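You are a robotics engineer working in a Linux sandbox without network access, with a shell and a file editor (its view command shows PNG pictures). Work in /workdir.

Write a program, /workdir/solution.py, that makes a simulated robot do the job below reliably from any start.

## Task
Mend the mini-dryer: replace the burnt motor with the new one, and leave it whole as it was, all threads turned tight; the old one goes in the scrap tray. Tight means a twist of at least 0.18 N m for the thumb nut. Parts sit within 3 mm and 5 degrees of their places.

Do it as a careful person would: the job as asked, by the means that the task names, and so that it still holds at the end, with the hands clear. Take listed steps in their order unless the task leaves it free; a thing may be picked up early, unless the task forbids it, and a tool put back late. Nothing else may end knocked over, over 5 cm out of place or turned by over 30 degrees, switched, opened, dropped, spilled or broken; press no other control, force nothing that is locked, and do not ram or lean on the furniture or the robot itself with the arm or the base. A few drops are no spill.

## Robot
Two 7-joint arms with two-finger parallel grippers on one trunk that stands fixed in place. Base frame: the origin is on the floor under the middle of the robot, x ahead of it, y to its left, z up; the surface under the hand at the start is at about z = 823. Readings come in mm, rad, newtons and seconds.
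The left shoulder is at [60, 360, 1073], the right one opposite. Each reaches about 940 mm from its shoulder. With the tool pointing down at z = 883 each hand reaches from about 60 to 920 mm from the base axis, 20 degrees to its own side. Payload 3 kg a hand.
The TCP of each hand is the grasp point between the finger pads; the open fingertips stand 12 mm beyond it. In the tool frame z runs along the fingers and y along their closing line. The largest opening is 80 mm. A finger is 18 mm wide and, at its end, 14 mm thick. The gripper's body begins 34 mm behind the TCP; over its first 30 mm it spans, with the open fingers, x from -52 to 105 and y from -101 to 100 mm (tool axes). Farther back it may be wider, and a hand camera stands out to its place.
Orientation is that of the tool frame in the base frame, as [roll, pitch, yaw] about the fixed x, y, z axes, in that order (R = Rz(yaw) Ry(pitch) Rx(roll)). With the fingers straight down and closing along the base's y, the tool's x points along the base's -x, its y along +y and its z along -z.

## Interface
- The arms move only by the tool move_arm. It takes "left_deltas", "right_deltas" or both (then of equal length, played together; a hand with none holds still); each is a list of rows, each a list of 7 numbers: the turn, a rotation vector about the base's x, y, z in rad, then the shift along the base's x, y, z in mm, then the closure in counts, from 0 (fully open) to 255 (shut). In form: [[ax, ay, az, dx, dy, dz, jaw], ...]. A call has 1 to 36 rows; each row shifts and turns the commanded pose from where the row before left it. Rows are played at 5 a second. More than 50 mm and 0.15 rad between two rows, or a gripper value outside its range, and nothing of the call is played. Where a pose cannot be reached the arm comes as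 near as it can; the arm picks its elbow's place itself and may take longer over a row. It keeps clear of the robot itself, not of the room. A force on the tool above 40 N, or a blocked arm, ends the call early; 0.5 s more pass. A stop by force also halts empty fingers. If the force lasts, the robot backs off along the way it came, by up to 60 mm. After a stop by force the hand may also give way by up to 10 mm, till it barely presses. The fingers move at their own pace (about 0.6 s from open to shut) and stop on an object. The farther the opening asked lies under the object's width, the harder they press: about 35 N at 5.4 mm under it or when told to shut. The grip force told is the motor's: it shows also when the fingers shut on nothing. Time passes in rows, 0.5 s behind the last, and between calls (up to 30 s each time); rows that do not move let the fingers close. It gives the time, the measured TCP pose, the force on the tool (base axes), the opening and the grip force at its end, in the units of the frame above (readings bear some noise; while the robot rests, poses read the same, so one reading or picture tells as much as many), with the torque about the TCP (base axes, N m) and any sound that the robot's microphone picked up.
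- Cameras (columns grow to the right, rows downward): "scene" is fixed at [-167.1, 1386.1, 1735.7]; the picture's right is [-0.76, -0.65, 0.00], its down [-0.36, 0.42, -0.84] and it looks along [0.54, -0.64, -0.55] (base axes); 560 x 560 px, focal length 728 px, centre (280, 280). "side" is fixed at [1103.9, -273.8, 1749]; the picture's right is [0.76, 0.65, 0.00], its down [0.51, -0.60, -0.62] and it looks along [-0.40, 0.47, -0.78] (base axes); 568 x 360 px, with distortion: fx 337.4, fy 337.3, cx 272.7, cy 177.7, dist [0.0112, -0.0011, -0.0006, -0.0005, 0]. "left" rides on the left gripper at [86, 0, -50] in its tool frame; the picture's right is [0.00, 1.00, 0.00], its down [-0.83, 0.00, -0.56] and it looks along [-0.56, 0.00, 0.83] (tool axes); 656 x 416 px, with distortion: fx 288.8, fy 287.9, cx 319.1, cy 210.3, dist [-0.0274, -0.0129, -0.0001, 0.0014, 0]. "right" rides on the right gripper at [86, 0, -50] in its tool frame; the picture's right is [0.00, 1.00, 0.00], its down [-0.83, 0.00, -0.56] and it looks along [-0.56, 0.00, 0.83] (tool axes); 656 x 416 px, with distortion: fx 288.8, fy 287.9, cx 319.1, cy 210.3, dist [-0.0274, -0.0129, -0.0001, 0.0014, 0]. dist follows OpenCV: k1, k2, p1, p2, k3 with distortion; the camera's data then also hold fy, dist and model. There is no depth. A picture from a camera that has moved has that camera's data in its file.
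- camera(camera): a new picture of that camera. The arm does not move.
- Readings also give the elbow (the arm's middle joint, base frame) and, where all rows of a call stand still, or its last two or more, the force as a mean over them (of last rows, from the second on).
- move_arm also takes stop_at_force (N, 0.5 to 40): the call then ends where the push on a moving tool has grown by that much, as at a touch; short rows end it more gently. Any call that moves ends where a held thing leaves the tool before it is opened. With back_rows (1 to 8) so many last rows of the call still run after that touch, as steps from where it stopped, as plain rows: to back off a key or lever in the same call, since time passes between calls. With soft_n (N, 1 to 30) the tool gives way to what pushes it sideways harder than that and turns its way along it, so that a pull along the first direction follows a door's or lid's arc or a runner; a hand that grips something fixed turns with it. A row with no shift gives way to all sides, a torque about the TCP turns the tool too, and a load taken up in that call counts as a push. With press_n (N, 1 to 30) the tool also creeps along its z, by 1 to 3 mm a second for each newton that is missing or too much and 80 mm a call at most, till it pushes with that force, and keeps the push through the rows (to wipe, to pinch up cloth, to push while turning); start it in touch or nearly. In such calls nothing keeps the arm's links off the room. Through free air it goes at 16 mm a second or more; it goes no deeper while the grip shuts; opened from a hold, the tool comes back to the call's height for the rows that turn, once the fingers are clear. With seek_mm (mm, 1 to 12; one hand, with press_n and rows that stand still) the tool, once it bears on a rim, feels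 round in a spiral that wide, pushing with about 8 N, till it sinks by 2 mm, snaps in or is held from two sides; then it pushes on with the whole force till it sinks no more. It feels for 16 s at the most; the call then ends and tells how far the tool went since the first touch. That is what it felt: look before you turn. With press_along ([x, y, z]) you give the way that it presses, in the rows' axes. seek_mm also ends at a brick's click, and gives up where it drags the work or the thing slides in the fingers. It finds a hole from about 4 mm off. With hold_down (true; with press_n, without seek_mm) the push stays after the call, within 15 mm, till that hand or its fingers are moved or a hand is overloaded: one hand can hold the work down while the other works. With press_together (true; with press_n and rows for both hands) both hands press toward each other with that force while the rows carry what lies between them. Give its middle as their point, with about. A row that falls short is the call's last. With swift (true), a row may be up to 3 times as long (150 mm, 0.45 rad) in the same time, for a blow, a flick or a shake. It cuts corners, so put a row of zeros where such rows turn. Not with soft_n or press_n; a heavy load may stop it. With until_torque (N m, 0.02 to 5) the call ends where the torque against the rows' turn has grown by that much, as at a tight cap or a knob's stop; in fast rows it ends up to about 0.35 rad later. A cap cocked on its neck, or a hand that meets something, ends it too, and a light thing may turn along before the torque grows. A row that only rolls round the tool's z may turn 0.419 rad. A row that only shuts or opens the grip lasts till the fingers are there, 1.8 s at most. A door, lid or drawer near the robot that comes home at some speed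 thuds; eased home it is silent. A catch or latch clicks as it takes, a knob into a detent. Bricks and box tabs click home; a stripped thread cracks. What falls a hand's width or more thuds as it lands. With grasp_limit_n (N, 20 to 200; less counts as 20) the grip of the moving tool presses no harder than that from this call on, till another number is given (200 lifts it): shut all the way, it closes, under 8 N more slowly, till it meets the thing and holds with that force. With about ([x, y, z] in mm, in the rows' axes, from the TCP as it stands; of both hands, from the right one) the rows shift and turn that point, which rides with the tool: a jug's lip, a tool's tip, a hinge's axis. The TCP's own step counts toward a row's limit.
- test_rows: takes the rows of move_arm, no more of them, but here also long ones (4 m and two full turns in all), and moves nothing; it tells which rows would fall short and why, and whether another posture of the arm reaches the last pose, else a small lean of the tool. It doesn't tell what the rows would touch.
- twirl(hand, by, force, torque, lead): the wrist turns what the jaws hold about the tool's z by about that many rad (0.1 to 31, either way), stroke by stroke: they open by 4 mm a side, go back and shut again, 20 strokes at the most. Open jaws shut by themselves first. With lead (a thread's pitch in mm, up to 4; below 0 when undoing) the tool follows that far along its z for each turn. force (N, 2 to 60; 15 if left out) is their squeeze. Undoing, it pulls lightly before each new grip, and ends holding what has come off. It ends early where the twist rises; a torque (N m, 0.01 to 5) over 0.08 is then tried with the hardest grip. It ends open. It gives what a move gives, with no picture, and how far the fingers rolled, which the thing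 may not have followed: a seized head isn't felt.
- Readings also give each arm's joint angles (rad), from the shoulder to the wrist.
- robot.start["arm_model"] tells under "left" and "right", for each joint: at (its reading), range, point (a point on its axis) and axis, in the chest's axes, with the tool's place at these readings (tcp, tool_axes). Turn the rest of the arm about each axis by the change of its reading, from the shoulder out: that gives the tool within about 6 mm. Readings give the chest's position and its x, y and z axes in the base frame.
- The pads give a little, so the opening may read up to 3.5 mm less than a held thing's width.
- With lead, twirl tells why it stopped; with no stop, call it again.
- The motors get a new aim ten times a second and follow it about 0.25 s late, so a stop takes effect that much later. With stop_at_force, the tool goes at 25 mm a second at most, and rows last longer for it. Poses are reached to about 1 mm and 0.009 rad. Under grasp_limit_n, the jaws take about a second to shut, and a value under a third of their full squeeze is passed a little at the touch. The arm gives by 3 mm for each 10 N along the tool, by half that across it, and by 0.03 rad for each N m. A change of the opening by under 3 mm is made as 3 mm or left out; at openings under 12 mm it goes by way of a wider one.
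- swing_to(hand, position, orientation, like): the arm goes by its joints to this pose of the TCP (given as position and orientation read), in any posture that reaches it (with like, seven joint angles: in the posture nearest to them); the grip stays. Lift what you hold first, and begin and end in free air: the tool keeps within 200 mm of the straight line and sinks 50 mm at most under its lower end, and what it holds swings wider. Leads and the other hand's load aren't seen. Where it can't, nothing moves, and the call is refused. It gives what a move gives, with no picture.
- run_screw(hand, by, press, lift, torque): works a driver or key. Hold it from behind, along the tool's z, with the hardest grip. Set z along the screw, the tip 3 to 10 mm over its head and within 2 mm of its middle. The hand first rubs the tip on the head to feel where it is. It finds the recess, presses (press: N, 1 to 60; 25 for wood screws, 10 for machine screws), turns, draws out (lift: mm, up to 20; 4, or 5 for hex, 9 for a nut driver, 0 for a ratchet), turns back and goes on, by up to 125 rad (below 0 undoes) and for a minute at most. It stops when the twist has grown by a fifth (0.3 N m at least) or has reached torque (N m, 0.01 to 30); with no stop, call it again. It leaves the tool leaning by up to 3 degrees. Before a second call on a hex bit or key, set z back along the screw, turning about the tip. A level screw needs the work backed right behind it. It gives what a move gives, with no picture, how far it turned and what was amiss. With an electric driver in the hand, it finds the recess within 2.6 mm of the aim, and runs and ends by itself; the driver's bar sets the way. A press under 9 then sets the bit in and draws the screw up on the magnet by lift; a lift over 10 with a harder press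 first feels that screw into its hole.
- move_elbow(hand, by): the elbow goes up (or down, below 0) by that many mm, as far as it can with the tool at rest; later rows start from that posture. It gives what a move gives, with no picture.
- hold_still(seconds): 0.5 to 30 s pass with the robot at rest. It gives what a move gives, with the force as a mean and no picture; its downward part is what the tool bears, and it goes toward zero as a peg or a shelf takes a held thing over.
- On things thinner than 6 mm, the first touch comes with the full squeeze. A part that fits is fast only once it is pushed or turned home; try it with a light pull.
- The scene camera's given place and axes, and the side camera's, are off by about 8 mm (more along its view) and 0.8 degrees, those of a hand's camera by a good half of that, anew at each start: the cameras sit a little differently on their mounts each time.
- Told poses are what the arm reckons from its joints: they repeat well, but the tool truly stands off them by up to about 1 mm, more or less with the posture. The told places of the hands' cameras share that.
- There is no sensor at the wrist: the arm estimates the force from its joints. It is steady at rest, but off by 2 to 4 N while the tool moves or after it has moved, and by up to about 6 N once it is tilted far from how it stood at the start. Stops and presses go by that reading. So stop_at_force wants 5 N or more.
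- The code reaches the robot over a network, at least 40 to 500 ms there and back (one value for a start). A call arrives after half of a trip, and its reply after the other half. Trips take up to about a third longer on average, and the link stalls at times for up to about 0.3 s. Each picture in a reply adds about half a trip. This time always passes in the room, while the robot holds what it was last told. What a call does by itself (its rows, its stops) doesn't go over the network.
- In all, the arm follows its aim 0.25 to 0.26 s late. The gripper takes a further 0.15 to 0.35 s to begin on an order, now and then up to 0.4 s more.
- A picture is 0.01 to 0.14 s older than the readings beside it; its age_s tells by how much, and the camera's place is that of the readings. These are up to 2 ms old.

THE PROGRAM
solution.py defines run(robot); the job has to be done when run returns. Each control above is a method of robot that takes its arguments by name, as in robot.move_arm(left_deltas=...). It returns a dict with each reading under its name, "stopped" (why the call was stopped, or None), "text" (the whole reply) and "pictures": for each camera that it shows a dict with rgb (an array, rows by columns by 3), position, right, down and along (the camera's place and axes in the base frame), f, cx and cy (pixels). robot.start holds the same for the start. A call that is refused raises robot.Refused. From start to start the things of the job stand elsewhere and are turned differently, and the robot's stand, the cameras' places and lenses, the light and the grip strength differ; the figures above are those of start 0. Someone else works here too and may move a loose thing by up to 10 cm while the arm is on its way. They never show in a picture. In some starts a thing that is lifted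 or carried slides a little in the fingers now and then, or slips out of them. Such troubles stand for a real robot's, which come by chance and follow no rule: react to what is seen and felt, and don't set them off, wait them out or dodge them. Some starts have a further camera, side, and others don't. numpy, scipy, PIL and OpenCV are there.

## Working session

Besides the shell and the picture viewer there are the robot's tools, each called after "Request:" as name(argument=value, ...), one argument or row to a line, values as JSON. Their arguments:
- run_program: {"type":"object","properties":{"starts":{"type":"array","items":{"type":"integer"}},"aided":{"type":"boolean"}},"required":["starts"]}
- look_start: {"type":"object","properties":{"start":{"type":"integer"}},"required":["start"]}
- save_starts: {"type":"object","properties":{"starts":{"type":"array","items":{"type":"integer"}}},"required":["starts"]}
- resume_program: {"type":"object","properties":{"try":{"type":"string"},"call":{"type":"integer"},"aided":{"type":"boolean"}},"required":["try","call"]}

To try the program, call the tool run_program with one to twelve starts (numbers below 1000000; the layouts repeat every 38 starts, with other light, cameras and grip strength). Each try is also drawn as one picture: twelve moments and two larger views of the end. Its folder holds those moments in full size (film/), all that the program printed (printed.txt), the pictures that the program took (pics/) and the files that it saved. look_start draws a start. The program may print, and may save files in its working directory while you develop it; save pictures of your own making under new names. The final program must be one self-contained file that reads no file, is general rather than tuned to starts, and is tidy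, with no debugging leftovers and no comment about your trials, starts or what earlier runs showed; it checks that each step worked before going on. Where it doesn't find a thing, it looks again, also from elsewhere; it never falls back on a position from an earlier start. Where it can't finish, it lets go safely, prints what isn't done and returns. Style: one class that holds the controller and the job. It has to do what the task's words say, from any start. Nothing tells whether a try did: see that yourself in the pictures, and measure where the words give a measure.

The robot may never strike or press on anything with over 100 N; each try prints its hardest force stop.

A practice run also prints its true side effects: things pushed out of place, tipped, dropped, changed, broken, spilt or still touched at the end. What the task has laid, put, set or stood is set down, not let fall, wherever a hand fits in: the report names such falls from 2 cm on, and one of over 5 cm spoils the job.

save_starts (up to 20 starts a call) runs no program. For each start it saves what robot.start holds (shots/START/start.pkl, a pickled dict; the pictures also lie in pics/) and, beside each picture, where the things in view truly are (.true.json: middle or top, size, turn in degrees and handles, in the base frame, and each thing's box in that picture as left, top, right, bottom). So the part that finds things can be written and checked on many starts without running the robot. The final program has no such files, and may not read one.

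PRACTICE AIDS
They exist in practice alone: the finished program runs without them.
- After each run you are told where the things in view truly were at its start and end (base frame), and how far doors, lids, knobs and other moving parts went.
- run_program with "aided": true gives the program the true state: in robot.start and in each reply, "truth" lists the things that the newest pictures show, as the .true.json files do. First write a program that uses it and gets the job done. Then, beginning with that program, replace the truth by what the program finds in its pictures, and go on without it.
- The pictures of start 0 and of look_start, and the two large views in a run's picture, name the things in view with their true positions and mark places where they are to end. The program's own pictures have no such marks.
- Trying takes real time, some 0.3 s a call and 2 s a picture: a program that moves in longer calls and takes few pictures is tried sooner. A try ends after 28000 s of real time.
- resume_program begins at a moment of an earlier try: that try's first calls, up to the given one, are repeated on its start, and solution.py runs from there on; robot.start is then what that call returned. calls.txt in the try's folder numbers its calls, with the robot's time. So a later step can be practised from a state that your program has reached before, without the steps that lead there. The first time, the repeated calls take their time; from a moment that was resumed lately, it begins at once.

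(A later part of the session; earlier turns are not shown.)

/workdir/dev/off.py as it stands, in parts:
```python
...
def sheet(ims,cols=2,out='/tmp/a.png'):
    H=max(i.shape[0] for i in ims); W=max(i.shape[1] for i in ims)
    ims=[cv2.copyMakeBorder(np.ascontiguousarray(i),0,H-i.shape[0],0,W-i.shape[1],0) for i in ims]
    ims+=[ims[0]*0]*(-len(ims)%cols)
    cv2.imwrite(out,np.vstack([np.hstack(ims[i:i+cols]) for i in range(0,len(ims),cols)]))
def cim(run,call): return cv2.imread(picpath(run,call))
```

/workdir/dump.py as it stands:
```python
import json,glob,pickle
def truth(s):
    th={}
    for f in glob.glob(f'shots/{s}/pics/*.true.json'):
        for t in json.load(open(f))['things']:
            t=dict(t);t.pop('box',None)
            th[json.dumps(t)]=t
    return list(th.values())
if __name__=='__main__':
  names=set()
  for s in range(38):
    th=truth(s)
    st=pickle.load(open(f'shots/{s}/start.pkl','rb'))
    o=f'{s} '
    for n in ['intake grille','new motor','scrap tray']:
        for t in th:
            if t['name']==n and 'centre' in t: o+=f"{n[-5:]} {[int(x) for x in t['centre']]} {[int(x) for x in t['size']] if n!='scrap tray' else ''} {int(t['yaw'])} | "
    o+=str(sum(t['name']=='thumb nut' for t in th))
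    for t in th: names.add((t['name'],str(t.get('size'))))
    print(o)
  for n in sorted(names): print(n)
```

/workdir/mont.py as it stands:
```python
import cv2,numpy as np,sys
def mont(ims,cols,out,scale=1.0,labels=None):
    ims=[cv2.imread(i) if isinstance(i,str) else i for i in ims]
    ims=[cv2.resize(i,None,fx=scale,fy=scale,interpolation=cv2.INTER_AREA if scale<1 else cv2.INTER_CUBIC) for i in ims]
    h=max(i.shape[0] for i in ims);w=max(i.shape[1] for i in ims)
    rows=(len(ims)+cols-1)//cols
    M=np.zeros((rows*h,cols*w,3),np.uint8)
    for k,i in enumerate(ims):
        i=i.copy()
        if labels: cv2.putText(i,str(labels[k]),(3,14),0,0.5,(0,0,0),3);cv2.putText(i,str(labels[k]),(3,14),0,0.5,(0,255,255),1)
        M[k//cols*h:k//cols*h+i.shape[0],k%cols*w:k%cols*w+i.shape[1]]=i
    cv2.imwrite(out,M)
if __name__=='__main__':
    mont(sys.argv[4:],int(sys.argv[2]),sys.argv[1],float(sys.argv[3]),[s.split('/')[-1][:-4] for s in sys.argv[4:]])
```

Request:
run_program(
  starts=[48,50,51,53,60,61,73,38],
  aided=true,
)

```text
start 48: the program ran to its end; ended at 873 s after 258 calls; force stops 0; side effects: none; picture: runs/017_start48/film.png
truly, at the start (base frame, mm): dryer housing middle [716.0, -41.0, 894.0], turned -46.0 degrees; new motor middle [768.0, 374.0, 873.0], turned -174.0 degrees; intake grille middle [740.0, -63.0, 953.0], turned -46.0 degrees; thumb nut middle [688.0, -10.0, 956.0], turned -46.0 degrees; thumb nut middle [791.0, -116.0, 956.0], turned -46.0 degrees; scrap tray top [686.0, -305.0, 833.0], turned -69.0 degrees; dog toothbrush middle [596.0, -588.0, 911.0], turned -107.0 degrees; magenta tub middle [728.0, -489.0, 907.0], turned -94.0 degrees; clear jar middle [605.0, -592.0, 915.0], turned -104.0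 degrees; scrap tray middle [686.0, -305.0, 844.0], turned -69.0 degrees; spare part board middle [782.0, 360.0, 835.0], turned -96.0 degrees
truly, at the end (base frame, mm): dryer housing middle [650.0, 46.0, 894.0], turned -45.0 degrees; new motor middle [768.0, 374.0, 873.0], turned -174.0 degrees; air filter middle [675.0, 60.0, 906.0], turned -5.0 degrees; intake grille middle [779.0, 194.0, 848.0], turned -46.0 degrees; thumb nut middle [676.0, -133.0, 839.0], turned 44.0 degrees; thumb nut middle [667.0, 290.0, 839.0], turned 73.0 degrees; burnt motor middle [674.0, 24.0, 900.0], turned -45.0 degrees; scrap tray top [686.0, -305.0, 833.0], turned -69.0 degrees; dog toothbrush middle [596.0, -588.0, 911.0], turned -107.0 degrees; magenta tub middle [728.0, -489.0, 907.0], turned -94.0 degrees; clear jar middle [605.0, -592.0, 915.0], turned -104.0 degrees; red spatula middle [605.0, -701.0, 883.0], turned -103.0 degrees; dryer leaflet middle [789.0, 685.0, 962.0], turned -91.0 degrees; pink tub middle [602.0, -700.0, 882.0], turned -104.0 degrees; scrap tray middle [686.0, -305.0, 844.0], turned -69.0 degrees; spare part board middle [782.0, 360.0, 835.0], turned -96.0 degrees
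truly, parts that move: chip reader button slides from 0 (shut) to 4 (open) mm: -0 at the start, -0 to -0 on the way, -0 at the end; slicker release button slides from 0 (shut) to 4 (open) mm: -0 at the start, -0 to -0 on the way, -0 at the end; nail grinder switch turns from 0 (shut) to 50 (open) degrees: -0 at the start, -0 to -0 on the way, -0 at the end; ribbon drawer slides from 0 (shut) to 328 (open) mm: 0 at the start, 0 to 0 on the way, 0 at the end; comb drawer slides from 0 (shut) to 328 (open) mm: 0 at the start, 0 to 0 on the way, 0 at the end
## drop air filter
Setback: the air filter slipped out of the fingers.
Setback: the air filter could not be stood up.
Setback: the air filter could not be stood up.
Setback: the air filter could not be stood up.
Setback: the air filter could not be stood up.
Setback: the air filter could not be stood up.
Setback: the air filter could not be stood up.
Not done: take off the air filter; put the burnt motor in the scrap tray; fit the new motor; fit the air filter; fit the intake grille; fit the first thumb nut; fit the second thumb nut; check the dryer; put the dryer back
calls 258 robot 873s real 901s

start 50: the program ran to its end; ended at 1888 s after 565 calls; force stops 0; side effects: none; picture: runs/017_start50/film.png
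truly, at the start (base frame, mm): dryer housing middle [778.0, 169.0, 891.0], turned -45.0 degrees; new motor middle [824.0, 503.0, 870.0], turned 14.0 degrees; intake grille middle [802.0, 147.0, 949.0], turned -45.0 degrees; thumb nut middle [750.0, 199.0, 952.0], turned -45.0 degrees; thumb nut middle [854.0, 94.0, 952.0], turned -45.0 degrees; scrap tray top [814.0, -133.0, 830.0], turned -97.0 degrees; scrap tray middle [814.0, -133.0, 841.0], turned -97.0 degrees; magenta tub middle [870.0, -343.0, 903.0], turned -87.0 degrees; dog toothbrush middle [750.0, -455.0, 908.0], turned -100.0 degrees; clear jar middle [760.0, -459.0, 912.0], turned -97.0 degrees
truly, at the end (base frame, mm): dryer housing middle [783.0, 168.0, 891.0], turned -48.0 degrees; new motor middle [806.0, 144.0, 897.0], turned -7.0 degrees; intake grille middle [805.0, 145.0, 949.0], turned -48.0 degrees; thumb nut middle [757.0, 200.0, 952.0], turned 49.0 degrees; thumb nut middle [855.0, 90.0, 952.0], turned -17.0 degrees; burnt motor middle [813.0, -140.0, 866.0], turned -73.0 degrees; scrap tray top [814.0, -133.0, 830.0], turned -97.0 degrees; dog toothbrush middle [750.0, -455.0, 908.0], turned -100.0 degrees; clear jar middle [760.0, -459.0, 912.0], turned -97.0 degrees; red spatula middle [772.0, -566.0, 879.0], turned -97.0 degrees; pink tub middle [769.0, -566.0, 878.0], turned -97.0 degrees; spare part board middle [805.0, 509.0, 832.0], turned -86.0 degrees; magenta tub middle [870.0, -343.0, 903.0], turned -87.0 degrees; dryer leaflet middle [770.0, 818.0, 958.0], turned -86.0 degrees
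truly, parts that move: chip reader button slides from 0 (shut) to 4 (open) mm: -0 at the start, -0 to -0 on the way, -0 at the end; slicker release button slides from 0 (shut) to 4 (open) mm: -0 at the start, -0 to -0 on the way, -0 at the end; ribbon drawer slides from 0 (shut) to 328 (open) mm: 0 at the start, 0 to 0 on the way, 0 at the end; comb drawer slides from 0 (shut) to 328 (open) mm: 0 at the start, 0 to 0 on the way, 0 at the end; nail grinder switch turns from 0 (shut) to 50 (open) degrees: -0 at the start, -0 to -0 on the way, -0 at the end
## drop air filter
Setback: the air filter slipped out of the fingers.
## drop burnt motor
## drop new motor
Setback: the new motor slipped out of the fingers.
## drop second thumb nut
Setback: the second thumb nut slipped out of the fingers.
The dryer is mended and the burnt motor is in the scrap tray.
calls 565 robot 1888s real 1773s

start 51: the program ran to its end; ended at 1741 s after 428 calls; force stops 1, the hardest at 40 N; side effects: none; picture: runs/017_start51/film.png
truly, at the start (base frame, mm): dryer housing middle [705.0, 329.0, 878.0], turned -102.0 degrees; new motor middle [657.0, 527.0, 857.0], turned 13.0 degrees; intake grille middle [701.0, 297.0, 936.0], turned -102.0 degrees; thumb nut middle [716.0, 369.0, 939.0], turned -102.0 degrees; thumb nut middle [685.0, 224.0, 939.0], turned -102.0 degrees; scrap tray top [716.0, -71.0, 817.0], turned -82.0 degrees; scrap tray middle [716.0, -71.0, 828.0], turned -82.0 degrees; spare part board middle [641.0, 544.0, 819.0], turned -87.0 degrees; magenta tub middle [727.0, -295.0, 891.0], turned -90.0 degrees; dog toothbrush middle [601.0, -401.0, 895.0], turned -103.0 degrees
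truly, at the end (base frame, mm): dryer housing middle [705.0, 327.0, 878.0], turned -101.0 degrees; new motor middle [701.0, 295.0, 884.0], turned -58.0 degrees; intake grille middle [701.0, 295.0, 936.0], turned -101.0 degrees; thumb nut middle [715.0, 368.0, 939.0], turned -40.0 degrees; thumb nut middle [687.0, 222.0, 939.0], turned 2.0 degrees; burnt motor middle [716.0, -60.0, 853.0], turned -135.0 degrees; scrap tray top [716.0, -71.0, 817.0], turned -82.0 degrees; dog toothbrush middle [601.0, -401.0, 895.0], turned -103.0 degrees; red spatula middle [617.0, -513.0, 867.0], turned -100.0 degrees; clear jar middle [611.0, -405.0, 899.0], turned -100.0 degrees; pink tub middle [615.0, -513.0, 865.0], turned -100.0 degrees; spare part board middle [641.0, 544.0, 819.0], turned -87.0 degrees; magenta tub middle [727.0, -295.0, 891.0], turned -90.0 degrees; spare lead plug middle [865.0, -433.0, 825.0], turned -30.0 degrees; dryer leaflet middle [675.0, 848.0, 946.0], turned -89.0 degrees; slicker release button middle [908.0, 472.0, 845.0], slid to -0.0 (shut 0.0, open 4.0)
truly, parts that move: chip reader button slides from 0 (shut) to 4 (open) mm: -0 at the start, -0 to -0 on the way, -0 at the end; slicker release button slides from 0 (shut) to 4 (open) mm: -0 at the start, -0 to -0 on the way, -0 at the end; nail grinder switch turns from 0 (shut) to 50 (open) degrees: -0 at the start, -0 to -0 on the way, -0 at the end; comb drawer slides from 0 (shut) to 328 (open) mm: 0 at the start, 0 to 0 on the way, 0 at the end; ribbon drawer slides from 0 (shut) to 328 (open) mm: 0 at the start, 0 to 0 on the way, 0 at the end
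## drop intake grille
Setback: the intake grille slipped out of the fingers.
The dryer is mended and the burnt motor is in the scrap tray.
calls 428 robot 1740s real 1616s

start 53: the program ran to its end; ended at 1706 s after 492 calls; force stops 0; side effects: none; picture: runs/017_start53/film.png
truly, at the start (base frame, mm): dryer housing middle [780.0, 221.0, 880.0], turned -90.0 degrees; new motor middle [692.0, 393.0, 859.0], turned 102.0 degrees; intake grille middle [782.0, 189.0, 938.0], turned -90.0 degrees; thumb nut middle [782.0, 263.0, 941.0], turned -90.0 degrees; thumb nut middle [783.0, 115.0, 941.0], turned -90.0 degrees; scrap tray top [726.0, -185.0, 819.0], turned -76.0 degrees; spare part board middle [684.0, 418.0, 821.0], turned -98.0 degrees; scrap tray middle [726.0, -185.0, 830.0], turned -76.0 degrees
truly, at the end (base frame, mm): dryer housing middle [779.0, 221.0, 880.0], turned -90.0 degrees; new motor middle [781.0, 188.0, 886.0], turned 87.0 degrees; intake grille middle [781.0, 189.0, 938.0], turned -90.0 degrees; thumb nut middle [781.0, 263.0, 941.0], turned -18.0 degrees; thumb nut middle [781.0, 115.0, 941.0], turned -16.0 degrees; burnt motor middle [732.0, -180.0, 855.0], turned -124.0 degrees; scrap tray top [726.0, -185.0, 819.0], turned -76.0 degrees; dog toothbrush middle [627.0, -509.0, 897.0], turned -104.0 degrees; clear jar middle [636.0, -513.0, 901.0], turned -100.0 degrees; red spatula middle [642.0, -621.0, 868.0], turned -100.0 degrees; magenta tub middle [753.0, -403.0, 892.0], turned -90.0 degrees; pink tub middle [640.0, -621.0, 867.0], turned -100.0 degrees; dryer leaflet middle [716.0, 713.0, 947.0], turned -92.0 degrees; spare part board middle [684.0, 418.0, 821.0], turned -98.0 degrees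; spare lead plug middle [891.0, -542.0, 827.0], turned -30.0 degrees
truly, parts that move: chip reader button slides from 0 (shut) to 4 (open) mm: -0 at the start, -0 to -0 on the way, -0 at the end; slicker release button slides from 0 (shut) to 4 (open) mm: -0 at the start, -0 to -0 on the way, -0 at the end; nail grinder switch turns from 0 (shut) to 50 (open) degrees: -0 at the start, -0 to -0 on the way, -0 at the end; comb drawer slides from 0 (shut) to 328 (open) mm: 0 at the start, 0 to 0 on the way, 0 at the end
## drop burnt motor
Setback: the burnt motor slipped out of the fingers.
## drop new motor
Setback: the new motor slipped out of the fingers.
## drop air filter
Setback: the air filter slipped out of the fingers.
## drop first thumb nut
Setback: the first thumb nut slipped out of the fingers.
The dryer is mended and the burnt motor is in the scrap tray.
calls 492 robot 1706s real 1618s

start 60: the program ran to its end; ended at 2110 s after 736 calls; force stops 0; side effects: none; picture: runs/017_start60/film.png
truly, at the start (base frame, mm): dryer housing middle [724.0, 85.0, 892.0], turned -53.0 degrees; new motor middle [775.0, 356.0, 871.0], turned 108.0 degrees; intake grille middle [745.0, 61.0, 950.0], turned -53.0 degrees; thumb nut middle [700.0, 120.0, 953.0], turned -53.0 degrees; thumb nut middle [790.0, 2.0, 953.0], turned -53.0 degrees; scrap tray top [737.0, -281.0, 831.0], turned -104.0 degrees; magenta tub middle [724.0, -454.0, 904.0], turned -93.0 degrees; scrap tray middle [737.0, -281.0, 842.0], turned -104.0 degrees; dog toothbrush middle [593.0, -554.0, 909.0], turned -107.0 degrees; spare part board middle [787.0, 369.0, 833.0], turned -117.0 degrees; clear jar middle [602.0, -558.0, 913.0], turned -103.0 degrees
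truly, at the end (base frame, mm): dryer housing middle [687.0, 104.0, 892.0], turned -52.0 degrees; new motor middle [708.0, 79.0, 898.0], turned 101.0 degrees; air filter middle [709.0, 78.0, 923.0], turned -114.0 degrees; intake grille middle [815.0, 213.0, 845.0], turned -58.0 degrees; thumb nut middle [653.0, -52.0, 836.0], turned 27.0 degrees; thumb nut middle [645.0, -171.0, 836.0], turned 20.0 degrees; burnt motor middle [747.0, -277.0, 867.0], turned -89.0 degrees; scrap tray top [737.0, -281.0, 831.0], turned -104.0 degrees; dog toothbrush middle [593.0, -554.0, 909.0], turned -107.0 degrees; clear jar middle [602.0, -558.0, 913.0], turned -103.0 degrees; magenta tub middle [724.0, -454.0, 904.0], turned -93.0 degrees; red spatula middle [603.0, -667.0, 880.0], turned -103.0 degrees; pink tub middle [600.0, -666.0, 879.0], turned -103.0 degrees; dryer leaflet middle [769.0, 706.0, 959.0], turned -91.0 degrees; spare part board middle [787.0, 369.0, 833.0], turned -117.0 degrees; spare lead plug middle [855.0, -600.0, 839.0], turned -33.0 degrees
truly, parts that move: chip reader button slides from 0 (shut) to 4 (open) mm: -0 at the start, -0 to -0 on the way, -0 at the end; slicker release button slides from 0 (shut) to 4 (open) mm: -0 at the start, -0 to -0 on the way, -0 at the end; ribbon drawer slides from 0 (shut) to 328 (open) mm: 0 at the start, 0 to 0 on the way, 0 at the end; nail grinder switch turns from 0 (shut) to 50 (open) degrees: -0 at the start, -0 to -0 on the way, -0 at the end; comb drawer slides from 0 (shut) to 328 (open) mm: 0 at the start, 0 to 0 on the way, 0 at the end
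## drop air filter
Setback: the air filter slipped out of the fingers.
## drop burnt motor
Setback: the burnt motor slipped out of the fingers.
## drop new motor
Setback: the new motor slipped out of the fingers.
## drop intake grille
Setback: the intake grille slipped out of the fingers.
Setback: the intake grille was not seen.
Setback: the intake grille was not seen.
Setback: the intake grille was not seen.
Setback: the intake grille was not seen.
Setback: the intake grille was not seen.
Setback: the intake grille was not seen.
Not done: fit the intake grille; fit the first thumb nut; fit the second thumb nut; check the dryer; put the dryer back
calls 736 robot 2110s real 1620s

start 61: the program ran to its end; ended at 1787 s after 508 calls; force stops 0; side effects: none; picture: runs/017_start61/film.png
truly, at the start (base frame, mm): dryer housing middle [763.0, 122.0, 891.0], turned -65.0 degrees; new motor middle [671.0, 460.0, 870.0], turned -133.0 degrees; intake grille middle [779.0, 93.0, 949.0], turned -65.0 degrees; thumb nut middle [747.0, 160.0, 952.0], turned -65.0 degrees; thumb nut middle [810.0, 26.0, 952.0], turned -65.0 degrees; scrap tray top [774.0, -115.0, 830.0], turned -104.0 degrees; scrap tray middle [774.0, -115.0, 841.0], turned -104.0 degrees; spare part board middle [689.0, 465.0, 832.0], turned -76.0 degrees; dog toothbrush middle [738.0, -451.0, 908.0], turned -97.0 degrees; magenta tub middle [853.0, -332.0, 903.0], turned -84.0 degrees; clear jar middle [748.0, -454.0, 912.0], turned -94.0 degrees
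truly, at the end (base frame, mm): dryer housing middle [763.0, 119.0, 891.0], turned -61.0 degrees; new motor middle [781.0, 92.0, 897.0], turned -149.0 degrees; intake grille middle [781.0, 92.0, 949.0], turned -61.0 degrees; thumb nut middle [745.0, 157.0, 952.0], turned -30.0 degrees; thumb nut middle [817.0, 27.0, 952.0], turned -3.0 degrees; burnt motor middle [751.0, -76.0, 866.0], turned 152.0 degrees; scrap tray top [774.0, -115.0, 830.0], turned -104.0 degrees; dog toothbrush middle [738.0, -451.0, 908.0], turned -97.0 degrees; clear jar middle [748.0, -454.0, 912.0], turned -94.0 degrees; red spatula middle [766.0, -561.0, 880.0], turned -94.0 degrees; pink tub middle [763.0, -561.0, 878.0], turned -94.0 degrees; spare part board middle [689.0, 465.0, 832.0], turned -76.0 degrees; magenta tub middle [853.0, -332.0, 903.0], turned -84.0 degrees; dryer leaflet middle [712.0, 810.0, 959.0], turned -83.0 degrees
truly, parts that move: chip reader button slides from 0 (shut) to 4 (open) mm: -0 at the start, -0 to -0 on the way, -0 at the end; slicker release button slides from 0 (shut) to 4 (open) mm: -0 at the start, -0 to -0 on the way, -0 at the end; ribbon drawer slides from 0 (shut) to 328 (open) mm: 0 at the start, 0 to 0 on the way, 0 at the end; nail grinder switch turns from 0 (shut) to 50 (open) degrees: -0 at the start, -0 to -0 on the way, -0 at the end; comb drawer slides from 0 (shut) to 328 (open) mm: 0 at the start, 0 to 0 on the way, 0 at the end
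## drop burnt motor
Setback: the burnt motor slipped out of the fingers.
The dryer is mended and the burnt motor is in the scrap tray.
calls 508 robot 1787s real 1725s

start 73: the program ran to its end; ended at 1541 s after 407 calls; force stops 0; side effects: none; picture: runs/017_start73/film.png
truly, at the start (base frame, mm): dryer housing middle [748.0, 72.0, 876.0], turned -109.0 degrees; new motor middle [726.0, 450.0, 855.0], turned 61.0 degrees; intake grille middle [739.0, 41.0, 934.0], turned -109.0 degrees; thumb nut middle [763.0, 111.0, 937.0], turned -109.0 degrees; thumb nut middle [715.0, -29.0, 937.0], turned -109.0 degrees; scrap tray top [722.0, -158.0, 815.0], turned -108.0 degrees; dog toothbrush middle [564.0, -470.0, 893.0], turned -108.0 degrees; magenta tub middle [699.0, -375.0, 888.0], turned -95.0 degrees; clear jar middle [573.0, -475.0, 897.0], turned -105.0 degrees; spare part board middle [703.0, 444.0, 817.0], turned -88.0 degrees; scrap tray middle [722.0, -158.0, 826.0], turned -108.0 degrees; red spatula middle [570.0, -583.0, 864.0], turned -105.0 degrees; bow dish middle [920.0, 188.0, 829.0], turned -95.0 degrees; pink tub middle [568.0, -583.0, 863.0], turned -105.0 degrees
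truly, at the end (base frame, mm): dryer housing middle [747.0, 70.0, 876.0], turned -110.0 degrees; new motor middle [738.0, 39.0, 882.0], turned -19.0 degrees; intake grille middle [737.0, 38.0, 934.0], turned -110.0 degrees; thumb nut middle [763.0, 108.0, 937.0], turned -55.0 degrees; thumb nut middle [712.0, -30.0, 937.0], turned -33.0 degrees; burnt motor middle [736.0, -155.0, 851.0], turned 32.0 degrees; scrap tray top [727.0, -159.0, 815.0], turned -108.0 degrees; dog toothbrush middle [564.0, -470.0, 893.0], turned -108.0 degrees; clear jar middle [573.0, -475.0, 897.0], turned -105.0 degrees; red spatula middle [570.0, -583.0, 864.0], turned -105.0 degrees; magenta tub middle [699.0, -375.0, 888.0], turned -95.0 degrees; pink tub middle [568.0, -583.0, 863.0], turned -105.0 degrees; spare part board middle [703.0, 444.0, 817.0], turned -88.0 degrees; dryer leaflet middle [766.0, 757.0, 943.0], turned -93.0 degrees; spare lead plug middle [824.0, -525.0, 823.0], turned -35.0 degrees
truly, parts that move: chip reader button slides from 0 (shut) to 4 (open) mm: -0 at the start, -0 to -0 on the way, -0 at the end; slicker release button slides from 0 (shut) to 4 (open) mm: -0 at the start, -0 to -0 on the way, -0 at the end; ribbon drawer slides from 0 (shut) to 328 (open) mm: 0 at the start, 0 to 0 on the way, 0 at the end; nail grinder switch turns from 0 (shut) to 50 (open) degrees: -0 at the start, -0 to -0 on the way, -0 at the end
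## drop burnt motor
Setback: the burnt motor slipped out of the fingers.
## drop air filter
Setback: the air filter slipped out of the fingers.
The dryer is mended and the burnt motor is in the scrap tray.
calls 407 robot 1541s real 1507s

start 38: the program ran to its end; ended at 1923 s after 579 calls; force stops 0; side effects: burnt motor was dropped, not set down; picture: runs/017_start38/film.png
truly, at the start (base frame, mm): dryer housing middle [685.0, 132.0, 888.0], turned -47.0 degrees; new motor middle [703.0, 469.0, 867.0], turned -123.0 degrees; intake grille middle [709.0, 110.0, 947.0], turned -47.0 degrees; thumb nut middle [658.0, 164.0, 950.0], turned -47.0 degrees; thumb nut middle [759.0, 56.0, 950.0], turned -47.0 degrees; scrap tray top [709.0, -148.0, 827.0], turned -91.0 degrees; magenta tub middle [755.0, -313.0, 901.0], turned -88.0 degrees; dog toothbrush middle [633.0, -423.0, 905.0], turned -101.0 degrees; scrap tray middle [709.0, -148.0, 838.0], turned -91.0 degrees; clear jar middle [642.0, -427.0, 909.0], turned -98.0 degrees; spare part board middle [703.0, 469.0, 829.0], turned -123.0 degrees; red spatula middle [653.0, -535.0, 877.0], turned -98.0 degrees; pink tub middle [650.0, -535.0, 876.0], turned -98.0 degrees; slicker release button middle [909.0, 460.0, 856.0], slid to -0.0 (shut 0.0, open 4.0)
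truly, at the end (base frame, mm): dryer housing middle [685.0, 132.0, 888.0], turned -47.0 degrees; new motor middle [703.0, 469.0, 867.0], turned -123.0 degrees; air filter middle [804.0, 364.0, 834.0], turned -45.0 degrees; intake grille middle [708.0, 292.0, 842.0], turned -45.0 degrees; thumb nut middle [612.0, 309.0, 833.0], turned 59.0 degrees; thumb nut middle [612.0, 372.0, 833.0], turned 92.0 degrees; burnt motor middle [668.0, 18.0, 850.0], turned 158.0 degrees; scrap tray top [709.0, -148.0, 827.0], turned -91.0 degrees; dog toothbrush middle [633.0, -423.0, 905.0], turned -101.0 degrees; clear jar middle [642.0, -427.0, 909.0], turned -98.0 degrees; red spatula middle [653.0, -535.0, 877.0], turned -98.0 degrees; pink tub middle [650.0, -535.0, 876.0], turned -98.0 degrees; spare part board middle [703.0, 469.0, 829.0], turned -123.0 degrees; magenta tub middle [755.0, -313.0, 901.0], turned -88.0 degrees; dryer leaflet middle [699.0, 842.0, 956.0], turned -90.0 degrees; slicker release button middle [909.0, 460.0, 856.0], slid to -0.0 (shut 0.0, open 4.0)
truly, parts that move: slicker release button slides from 0 (shut) to 4 (open) mm: -0 at the start, -0 to -0 on the way, -0 at the end; chip reader button slides from 0 (shut) to 4 (open) mm: -0 at the start, -0 to -0 on the way, -0 at the end; nail grinder switch turns from 0 (shut) to 50 (open) degrees: -0 at the start, -0 to -0 on the way, -0 at the end; ribbon drawer slides from 0 (shut) to 328 (open) mm: 0 at the start, 0 to 0 on the way, 0 at the end; comb drawer slides from 0 (shut) to 328 (open) mm: 0 at the start, 0 to 0 on the way, 0 at the end
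## drop second thumb nut
Setback: the second thumb nut slipped out of the fingers.
## drop burnt motor
Setback: the burnt motor slipped out of the fingers.
Setback: the burnt motor was not seen.
Setback: the burnt motor was not seen.
Setback: the burnt motor was not seen.
Setback: the burnt motor was not seen.
Setback: the burnt motor was not seen.
Setback: the burnt motor was not seen.
Not done: put the burnt motor in the scrap tray; fit the new motor; fit the air filter; fit the intake grille; fit the first thumb nut; fit the second thumb nut; check the dryer; put the dryer back
calls 579 robot 1923s real 1797s
```

```bash
cd /workdir && grep -h '## DROP' runs/017_*/log.txt | cut -c1-90; echo; grep -n 'stopped' runs/017_start51/log.txt | grep -v ': F$\|twirl' | cut -c1-420; awk '/## DROP/{f=1} f{print; n++} n>45{exit}' runs/017_start51/log.txt | cut -c1-210
```

```text
158 646s ## DROP second thumb nut after 51 mm, foot h 156
227 838s ## DROP burnt motor after 144 mm, foot h 126
243 829s ## DROP air filter after 44 mm, foot h 126
237 799s ## DROP air filter after 124 mm, foot h 144
307 982s ## DROP burnt motor after 108 mm, foot h 126
354 1105s ## DROP new motor after 136 mm, foot h 85
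480 1562s ## DROP second thumb nut after 35 mm, foot h 21
279 1053s ## DROP intake grille after 142 mm, foot h 142
203 735s ## DROP burnt motor after 120 mm, foot h 144
273 904s ## DROP new motor after 11 mm, foot h 34
315 1010s ## DROP air filter after 47 mm, foot h 60
389 1183s ## DROP first thumb nut after 115 mm, foot h 56
245 872s ## DROP air filter after 177 mm, foot h 107
310 1047s ## DROP burnt motor after 76 mm, foot h 126
367 1211s ## DROP new motor after 10 mm, foot h 32
438 1402s ## DROP intake grille after 154 mm, foot h 126
280 949s ## DROP burnt motor after 135 mm, foot h 46
218 778s ## DROP burnt motor after 149 mm, foot h 46
275 933s ## DROP air filter after 167 mm, foot h 126

34:134 321s ['stopped', 'text', 'clock', 'chest position', 'chest axes', 'fingers rolled', 'strokes', 'truth', 'pictures']
65:156 693s   . move_arm l p[636.4, 92.2, 829.0] F[-1.9, -0.5, 3.1] M[-0.1, 0.0, 0.16] gap 26.5 35.8 q[0.5, 0.6, -0.1, 1.9, 0.1, 0.7, 1.7] stops so far: 1, the hardest at 40 N | stopped in row 2 (left hand): the force on the tool passed its limit at 40 N (the readings are from after the stop); the commanded pose is now the measured one
279 1053s ## DROP intake grille after 142 mm, foot h 142
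280 1055s   . move_arm l p[728.6, 132.9, 983.4] F[-0.1, -0.6, -0.2] M[0.08, -0.28, -0.03] gap 35.0 0.1 q[0.3, 0.6, 0.1, 1.5, -0.0, 1.1, -1.9] heard: thud | stops so far: 1, the hardest at 40 N
281 1057s   . move_arm l p[728.6, 132.9, 983.4] F[-0.3, -0.7, -0.2] M[0.09, -0.29, -0.04] gap 0.0 28.7 q[0.3, 0.6, 0.1, 1.5, -0.0, 1.1, -1.9] stops so far: 1, the hardest at 40 N
281 1057s held_pose(left) -> <728.8 133.3 955.3 y142.9 t0.4>
281 1057s !! put_on: the intake grille slipped out of the fingers
282 1059s   . move_arm l p[728.1, 132.7, 1182.8] F[0.4, -1.1, -0.9] M[0.0, 0.06, 0.18] gap 0.0 28.9 q[0.3, 0.6, 0.1, 1.0, -0.0, 1.6, -1.9] stops so far: 1, the hardest at 40 N
283 1063s   . swing_to l p[629.7, 520.5, 1183.1] F[-0.3, 0.8, -0.4] M[-0.15, -0.24, 0.09] gap 0.0 29.0 q[-0.6, 0.1, 0.3, 1.7, -0.0, 1.4, -0.2] stops so far: 1, the hardest at 40 N
283 1063s == put_on(intake grille) real 1021
283 1063s == search(intake grille) real 1021
284 1066s   . swing_to l p[708.1, 87.6, 1103.2] F[1.3, -0.1, 2.0] M[0.03, 0.18, -0.14] gap 0.0 28.5 q[0.1, 0.5, 0.3, 1.3, 0.1, 1.4, 1.5] stops so far: 1, the hardest at 40 N
286 1068s   T [('grille', [730, 136, 831], -52, 0)]
287 1072s   . swing_to l p[693.1, 167.0, 1103.1] F[-0.2, -1.4, 0.2] M[0.13, -0.33, 0.06] gap 0.0 29.4 q[0.4, 0.5, -0.2, 1.2, -0.0, 1.6, -0.5] stops so far: 1, the hardest at 40 N
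290 1079s   . swing_to l p[773.3, 155.7, 1103.1] F[-1.0, 0.2, 0.4] M[-0.17, -0.3, 0.16] gap 0.0 28.8 q[0.3, 0.5, -0.0, 1.3, -0.2, 1.1, -2.3] stops so far: 1, the hardest at 40 N
292 1080s find_grille(<728.8 133.3 918.3 y142.9 t0.0>,130) -> None
292 1080s find_grille(<728.8 133.3 918.3 y142.9 t0.0>,130) -> None
292 1080s find_grille(<728.8 133.3 918.3 y142.9 t0.0>,130) -> None
292 1080s find_grille(<728.8 133.3 813.3 y142.9 t0.0>,130) -> <730.1 137.0 813.9 y128.1 t0.0>
292 1080s note(intake grille,<730.1 137.0 813.9 y128.1 t0.0>) -> None
293 1084s   . swing_to l p[730.2, 136.9, 1102.8] F[0.7, -0.6, 1.1] M[-0.02, 0.0, 0.11] gap 0.0 29.1 q[0.3, 0.5, 0.0, 1.3, -0.0, 1.4, -2.2] stops so far: 1, the hardest at 40 N
294 1086s   . move_arm l p[729.8, 136.9, 991.2] F[-0.8, -0.4, 0.2] M[0.05, -0.2, 0.13] gap 49.7 0.1 q[0.3, 0.6, 0.0, 1.5, -0.0, 1.1, -2.1] stops so far: 1, the hardest at 40 N
296 1088s find_grille(<730.1 137.0 813.9 y128.1 t0.0>,7) -> <729.5 136.8 813.1 y128.1 t0.0>
296 1088s note(intake grille,<729.5 136.8 813.1 y128.1 t0.0>) -> None
296 1088s find(left,intake grille,(0.00)) -> (<729.5 136.8 813.1 y128.1 t0.0>,Grip(-11,left,218,0))
296 1088s == fetch(intake grille,-5.76) real 1037
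297 1093s   . move_arm l p[729.9, 137.7, 1102.7] F[-1.4, -0.1, 0.2] M[0.2, -0.25, 0.15] gap 49.7 0.0 q[0.3, 0.5, 0.0, 1.3, -0.0, 1.4, -2.1] stops so far: 1, the hardest at 40 N
298 1100s   . swing_to l p[729.6, 136.9, 1103.3] F[-0.4, -0.6, 0.3] M[0.0, -0.15, 0.05] gap 49.7 0.2 q[0.5, 0.5, -0.3, 1.3, 0.1, 1.4, 1.6] stops so far: 1, the hardest at 40 N
299 1101s   . move_arm l p[729.0, 136.7, 997.5] F[-0.1, 0.3, 0.6] M[-0.22, 0.12, 0.06] gap 49.7 0.2 q[0.5, 0.6, -0.3, 1.5, 0.2, 1.1, 1.6] stops so far: 1, the hardest at 40 N
300 1105s   . move_arm l p[729.9, 137.1, 925.6] F[-0.8, -0.4, 1.5] M[0.07, -0.12, 0.38] gap 49.7 0.0 q[0.5, 0.6, -0.2, 1.5, 0.2, 1.0, 1.5] stops so far: 1, the hardest at 40 N
302 1107s find_grille(<729.5 136.8 813.1 y128.1 t0.0>,7) -> <729.7 136.7 813.6 y128.1 t0.0>
302 1107s note(intake grille,<729.7 136.7 813.6 y128.1 t0.0>) -> None
302 1107s find(left,intake grille,(0.00),(1.31)) -> (<729.7 136.7 813.6 y128.1 t0.0>,Grip(25,left,75,0))
303 1112s   . move_arm l p[730.0, 136.7, 841.8] F[-0.1, -0.9, 1.6] M[0.03, 0.0, 0.25] gap 49.7 0.0 q[0.5, 0.8, -0.2, 1.5, 0.2, 0.9, 1.5] stops so far: 1, the hardest at 40 N
305 1116s   . move_arm l p[729.9, 136.6, 842.0] F[0.0, -0.4, 2.5] M[-0.09, 0.04, 0.22] gap 29.2 36.9 q[0.5, 0.8, -0.2, 1.5, 0.2, 0.9, 1.5] stops so far: 1, the hardest at 40 N
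306 1117s   . move_arm l p[729.4, 136.5, 855.5] F[-0.7, -0.5, -2.1] M[0.11, -0.04, 0.05] gap 29.2 36.7 q[0.5, 0.8, -0.2, 1.5, 0.2, 0.9, 1.5] stops so far: 1, the hardest at 40 N
306 1117s setting_grip(left,<748.0 100.0 813.3 y135.0 t0.0>) -> Grip(23,left,262,-0)
306 1117s setting_grip(left,<748.0 100.0 813.3 y135.0 t0.0>) -> Grip(23,left,262,-0)
307 1134s   . move_arm l p[748.1, 100.4, 855.9] F[-0.3, -0.1, 0.3] M[-0.18, -0.01, 0.21] gap 29.2 36.3 q[0.1, 0.9, 0.3, 1.4, -0.3, 0.9, -1.2] stops so far: 1, the hardest at 40 N
308 1136s   . move_arm l p[747.6, 100.3, 841.7] F[-0.3, -0.1, 1.2] M[-0.08, -0.16, 0.31] gap 29.2 36.8 q[0.2, 0.9, 0.3, 1.4, -0.3, 0.9, -1.2] stops so far: 1, the hardest at 40 N | stopped in row 2 (left hand):
308 1136s held_pose(left) -> <747.6 100.3 813.3 y-45.3 t0.2>
308 1136s held_pose(left) -> <747.6 100.3 813.3 y-45.3 t0.2>
308 1136s note(intake grille,<747.6 100.3 813.3 y-45.3 t0.0>) -> None
309 1138s   . move_arm l p[747.6, 100.3, 841.7] F[-0.3, 0.0, 1.3] M[-0.05, -0.14, 0.31] gap 50.1 0.1 q[0.2, 0.9, 0.3, 1.4, -0.3, 0.9, -1.2] stops so far: 1, the hardest at 40 N
310 1140s   . move_arm l p[747.6, 100.5, 881.0] F[-0.8, 0.0, -1.8] M[-0.08, -0.11, 0.15] gap 50.1 0.1 q[0.1, 0.8, 0.3, 1.4, -0.3, 1.0, -1.2] stops so far: 1, the hardest at 40 N
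310 1140s set_down(left,<748.0 100.0 813.3 y135.0 t0.0>) -> True
310 1140s == search(intake grille) real 1075
311 1142s   . move_arm l p[747.1, 100.7, 1104.3] F[-0.1, -0.1, 0.5] M[0.07, -0.06, -0.02] gap 50.1 0.0 q[0.2, 0.7, 0.3, 1.0, -0.2, 1.5, -1.3] stops so far: 1, the hardest at 40 N
```

```bash
cd /workdir && sed -n 58,70p runs/017_start51/log.txt | cut -c1-200; grep -n '^15[4-6] ' runs/017_start51/calls.txt | cut -c1-700; for s in 38 48 60; do echo "--- $s"; tac runs/017_start$s/log.txt | awk '{print} /## DROP/{exit}' | tac | grep -v '  \. ' | head -16 | cut -c1-170; done
```

```text
152 676s   . twirl l p[685.3, 224.3, 957.0] F[0.4, -0.7, -0.5] M[0.2, 0.11, 0.15] gap 26.7 18.2 q[0.4, 0.4, -0.2, 1.8, 0.1, 0.9, 1.8] fingers rolled: -6.283 | strokes: 3 | stopped: it has come off its
152 676s twirl(-52.70) -> (it has come off its thread and is still held,39.64)
153 678s   . move_arm l p[685.3, 224.3, 957.0] F[0.5, -0.6, -0.3] M[0.2, 0.12, 0.15] gap 26.5 35.9 q[0.4, 0.4, -0.2, 1.8, 0.1, 0.9, 1.8] 
154 680s   . move_arm l p[685.5, 224.7, 987.1] F[0.1, 0.3, -0.6] M[0.08, -0.08, -0.02] gap 26.5 35.9 q[0.4, 0.4, -0.2, 1.8, 0.1, 1.0, 1.8] 
154 680s setting_grip(left,<636.0 92.0 813.3 y-0.0 t0.0>) -> Grip(25,left,75,-0)
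154 680s setting_grip(left,<636.0 92.0 813.3 y-0.0 t0.0>) -> Grip(25,left,75,-0)
155 691s   . move_arm l p[635.7, 92.8, 841.8] F[0.0, 1.6, -0.1] M[-0.13, 0.08, 0.16] gap 26.5 36.3 q[0.5, 0.6, -0.1, 1.9, 0.1, 0.7, 1.7] 
156 693s   . move_arm l p[636.4, 92.2, 829.0] F[-1.9, -0.5, 3.1] M[-0.1, 0.0, 0.16] gap 26.5 35.8 q[0.5, 0.6, -0.1, 1.9, 0.1, 0.7, 1.7] stops so far: 1, the hardest at 40 N | stopped in row 2 (left ha
156 693s held_pose(left) -> <636.3 91.7 814.6 y74.8 t0.1>
156 693s held_pose(left) -> <636.3 91.7 814.6 y74.8 t0.1>
156 693s note(second thumb nut,<636.3 91.7 813.3 y74.8 t0.0>) -> None
157 695s   . move_arm l p[636.4, 92.4, 829.0] F[-1.1, -0.6, 0.9] M[-0.12, -0.05, 0.16] gap 46.5 0.1 q[0.5, 0.6, -0.1, 1.9, 0.1, 0.7, 1.7] stops so far: 1, the hardest at 40 N
158 696s   . move_arm l p[636.4, 92.6, 868.9] F[0.5, -0.7, -0.3] M[0.15, -0.04, -0.1] gap 46.5 0.0 q[0.5, 0.5, -0.1, 1.9, 0.1, 0.7, 1.7] stops so far: 1, the hardest at 40 N
154:154 680.0 s move_arm
155:155 690.9 s move_arm
156:156 692.9 s move_arm
--- 38
227 838s ## DROP burnt motor after 144 mm, foot h 126
229 842s held_pose(left) -> <679.5 34.8 950.6 y-62.3 t0.1>
229 842s !! set_down: the burnt motor slipped out of the fingers
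231 847s == scrap_motor() real 856
234 852s   T [(' motor', [668, 18, 850], 158, 90)]
234 852s find_tray(823.74) -> <710.0 -146.0 827.7 y90.0 t0.0>
234 852s == search(burnt motor) real 860
245 873s find_round(burnt motor,<679.5 34.8 858.7 y-62.3 t0.0>,130,([702.88, 468.85, 831.74])) -> (<557.3 2.9 858.7 y-62.3 t0.0>,0.05)
245 873s find_round(burnt motor,<679.5 34.8 870.7 y-62.3 t0.0>,130,([702.88, 468.85, 831.74])) -> (<658.2 40.7 870.7 y-62.3 t0.0>,0.08)
245 873s find_round(burnt motor,<679.5 34.8 827.7 y-62.3 t0.0>,130,([702.88, 468.85, 831.74])) -> (<671.3 26.1 827.7 y-62.3 t0.0>,0.13)
245 873s find_round(burnt motor,<679.5 34.8 823.7 y-62.3 t0.0>,130,([702.88, 468.85, 831.74])) -> (<671.2 25.5 823.7 y-62.3 t0.0>,0.13)
245 873s find_tumbled(burnt motor,[679.5, 34.77, 823.74],150,([702.88, 468.85, 831.74])) -> (<492.0 -22.8 886.6 y1.3 t77.6>,0.14)
254 906s find_round(burnt motor,<679.5 234.8 858.7 y-62.3 t0.0>,130,([702.88, 468.85, 831.74])) -> (<701.4 278.1 858.7 y-62.3 t0.0>,0.07)
254 906s find_round(burnt motor,<679.5 234.8 870.7 y-62.3 t0.0>,130,([702.88, 468.85, 831.74])) -> (<553.3 137.9 870.7 y-62.3 t0.0>,0.07)
254 906s find_round(burnt motor,<679.5 234.8 827.7 y-62.3 t0.0>,130,([702.88, 468.85, 831.74])) -> (<711.0 291.3 827.7 y-62.3 t0.0>,0.09)
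254 906s find_round(burnt motor,<679.5 234.8 823.7 y-62.3 t0.0>,130,([702.88, 468.85, 831.74])) -> (<696.4 291.5 823.7 y-62.3 t0.0>,0.09)
--- 48
243 829s ## DROP air filter after 44 mm, foot h 126
245 834s held_pose(left) -> <673.6 58.2 955.6 y-178.2 t0.1>
245 834s !! set_down: the air filter slipped out of the fingers
247 841s == take_off(air filter) real 859
247 841s == search(air filter) real 859
250 846s   T [('filter', [675, 60, 906], -5, 87)]
256 857s find_round(air filter,<673.6 58.2 914.5 y-178.2 t0.0>,130,()) -> (None,0.00)
256 857s find_round(air filter,<673.6 58.2 936.5 y-178.2 t0.0>,130,()) -> (None,0.00)
256 857s find_round(air filter,<673.6 58.2 829.5 y-178.2 t0.0>,130,()) -> (None,0.00)
256 857s find_tumbled(air filter,[673.6, 58.21, 829.52],150,()) -> (<676.3 44.1 905.5 y151.6 t82.6>,0.38)
256 857s note(air filter,<676.3 44.1 905.5 y151.6 t82.6>) -> None
256 857s == fetch(air filter,-20.00) real 891
256 857s !! take_off: the air filter could not be stood up
258 873s == take_off(air filter) real 898
258 873s == fetch(air filter,-20.00) real 898
258 873s !! take_off: the air filter could not be stood up
--- 60
438 1402s ## DROP intake grille after 154 mm, foot h 126
440 1406s held_pose(left) -> <756.2 161.9 953.5 y169.5 t0.6>
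440 1406s !! put_on: the intake grille slipped out of the fingers
442 1411s == put_on(intake grille) real 1234
442 1411s == search(intake grille) real 1234
445 1417s   T [('grille', [815, 213, 845], -58, 180)]
451 1429s find_grille(<756.2 161.9 932.2 y169.5 t0.0>,130) -> None
451 1429s find_grille(<756.2 161.9 932.2 y169.5 t0.0>,130) -> None
451 1429s find_grille(<756.2 161.9 932.2 y169.5 t0.0>,130) -> None
451 1429s find_grille(<756.2 161.9 827.2 y169.5 t0.0>,130) -> None
451 1429s find_grille(<756.2 161.9 827.2 y169.5 t0.0>,130) -> None
451 1429s find_grille(<756.2 161.9 827.2 y169.5 t0.0>,130) -> None
460 1451s find_grille(<756.2 361.9 932.2 y169.5 t0.0>,130) -> None
460 1451s find_grille(<756.2 361.9 932.2 y169.5 t0.0>,130) -> None
460 1451s find_grille(<756.2 361.9 932.2 y169.5 t0.0>,130) -> None
460 1451s find_grille(<756.2 361.9 827.2 y169.5 t0.0>,130) -> None
```

```bash
cd /workdir && cat >> dev/off.py <<'E'
def cams(run,lo,hi): return [c for c in [int(l.split()[0]) for l in open(f'{run}/calls.txt') if 'camera' in l] if lo<=c<=hi]
E
cat > /tmp/t11.py <<'E'
exec(open('/workdir/dev/off.py').read())
ims=[]
for s,lo,hi in((38,235,245),(48,247,256),(60,442,451)):
    r=f'runs/017_start{s}'
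    ims+=[cim(r,c)[:330,110:550] for c in cams(r,lo,hi)]
sheet(ims,3)
E
python3 /tmp/t11.py
```

```text
(no output)
```

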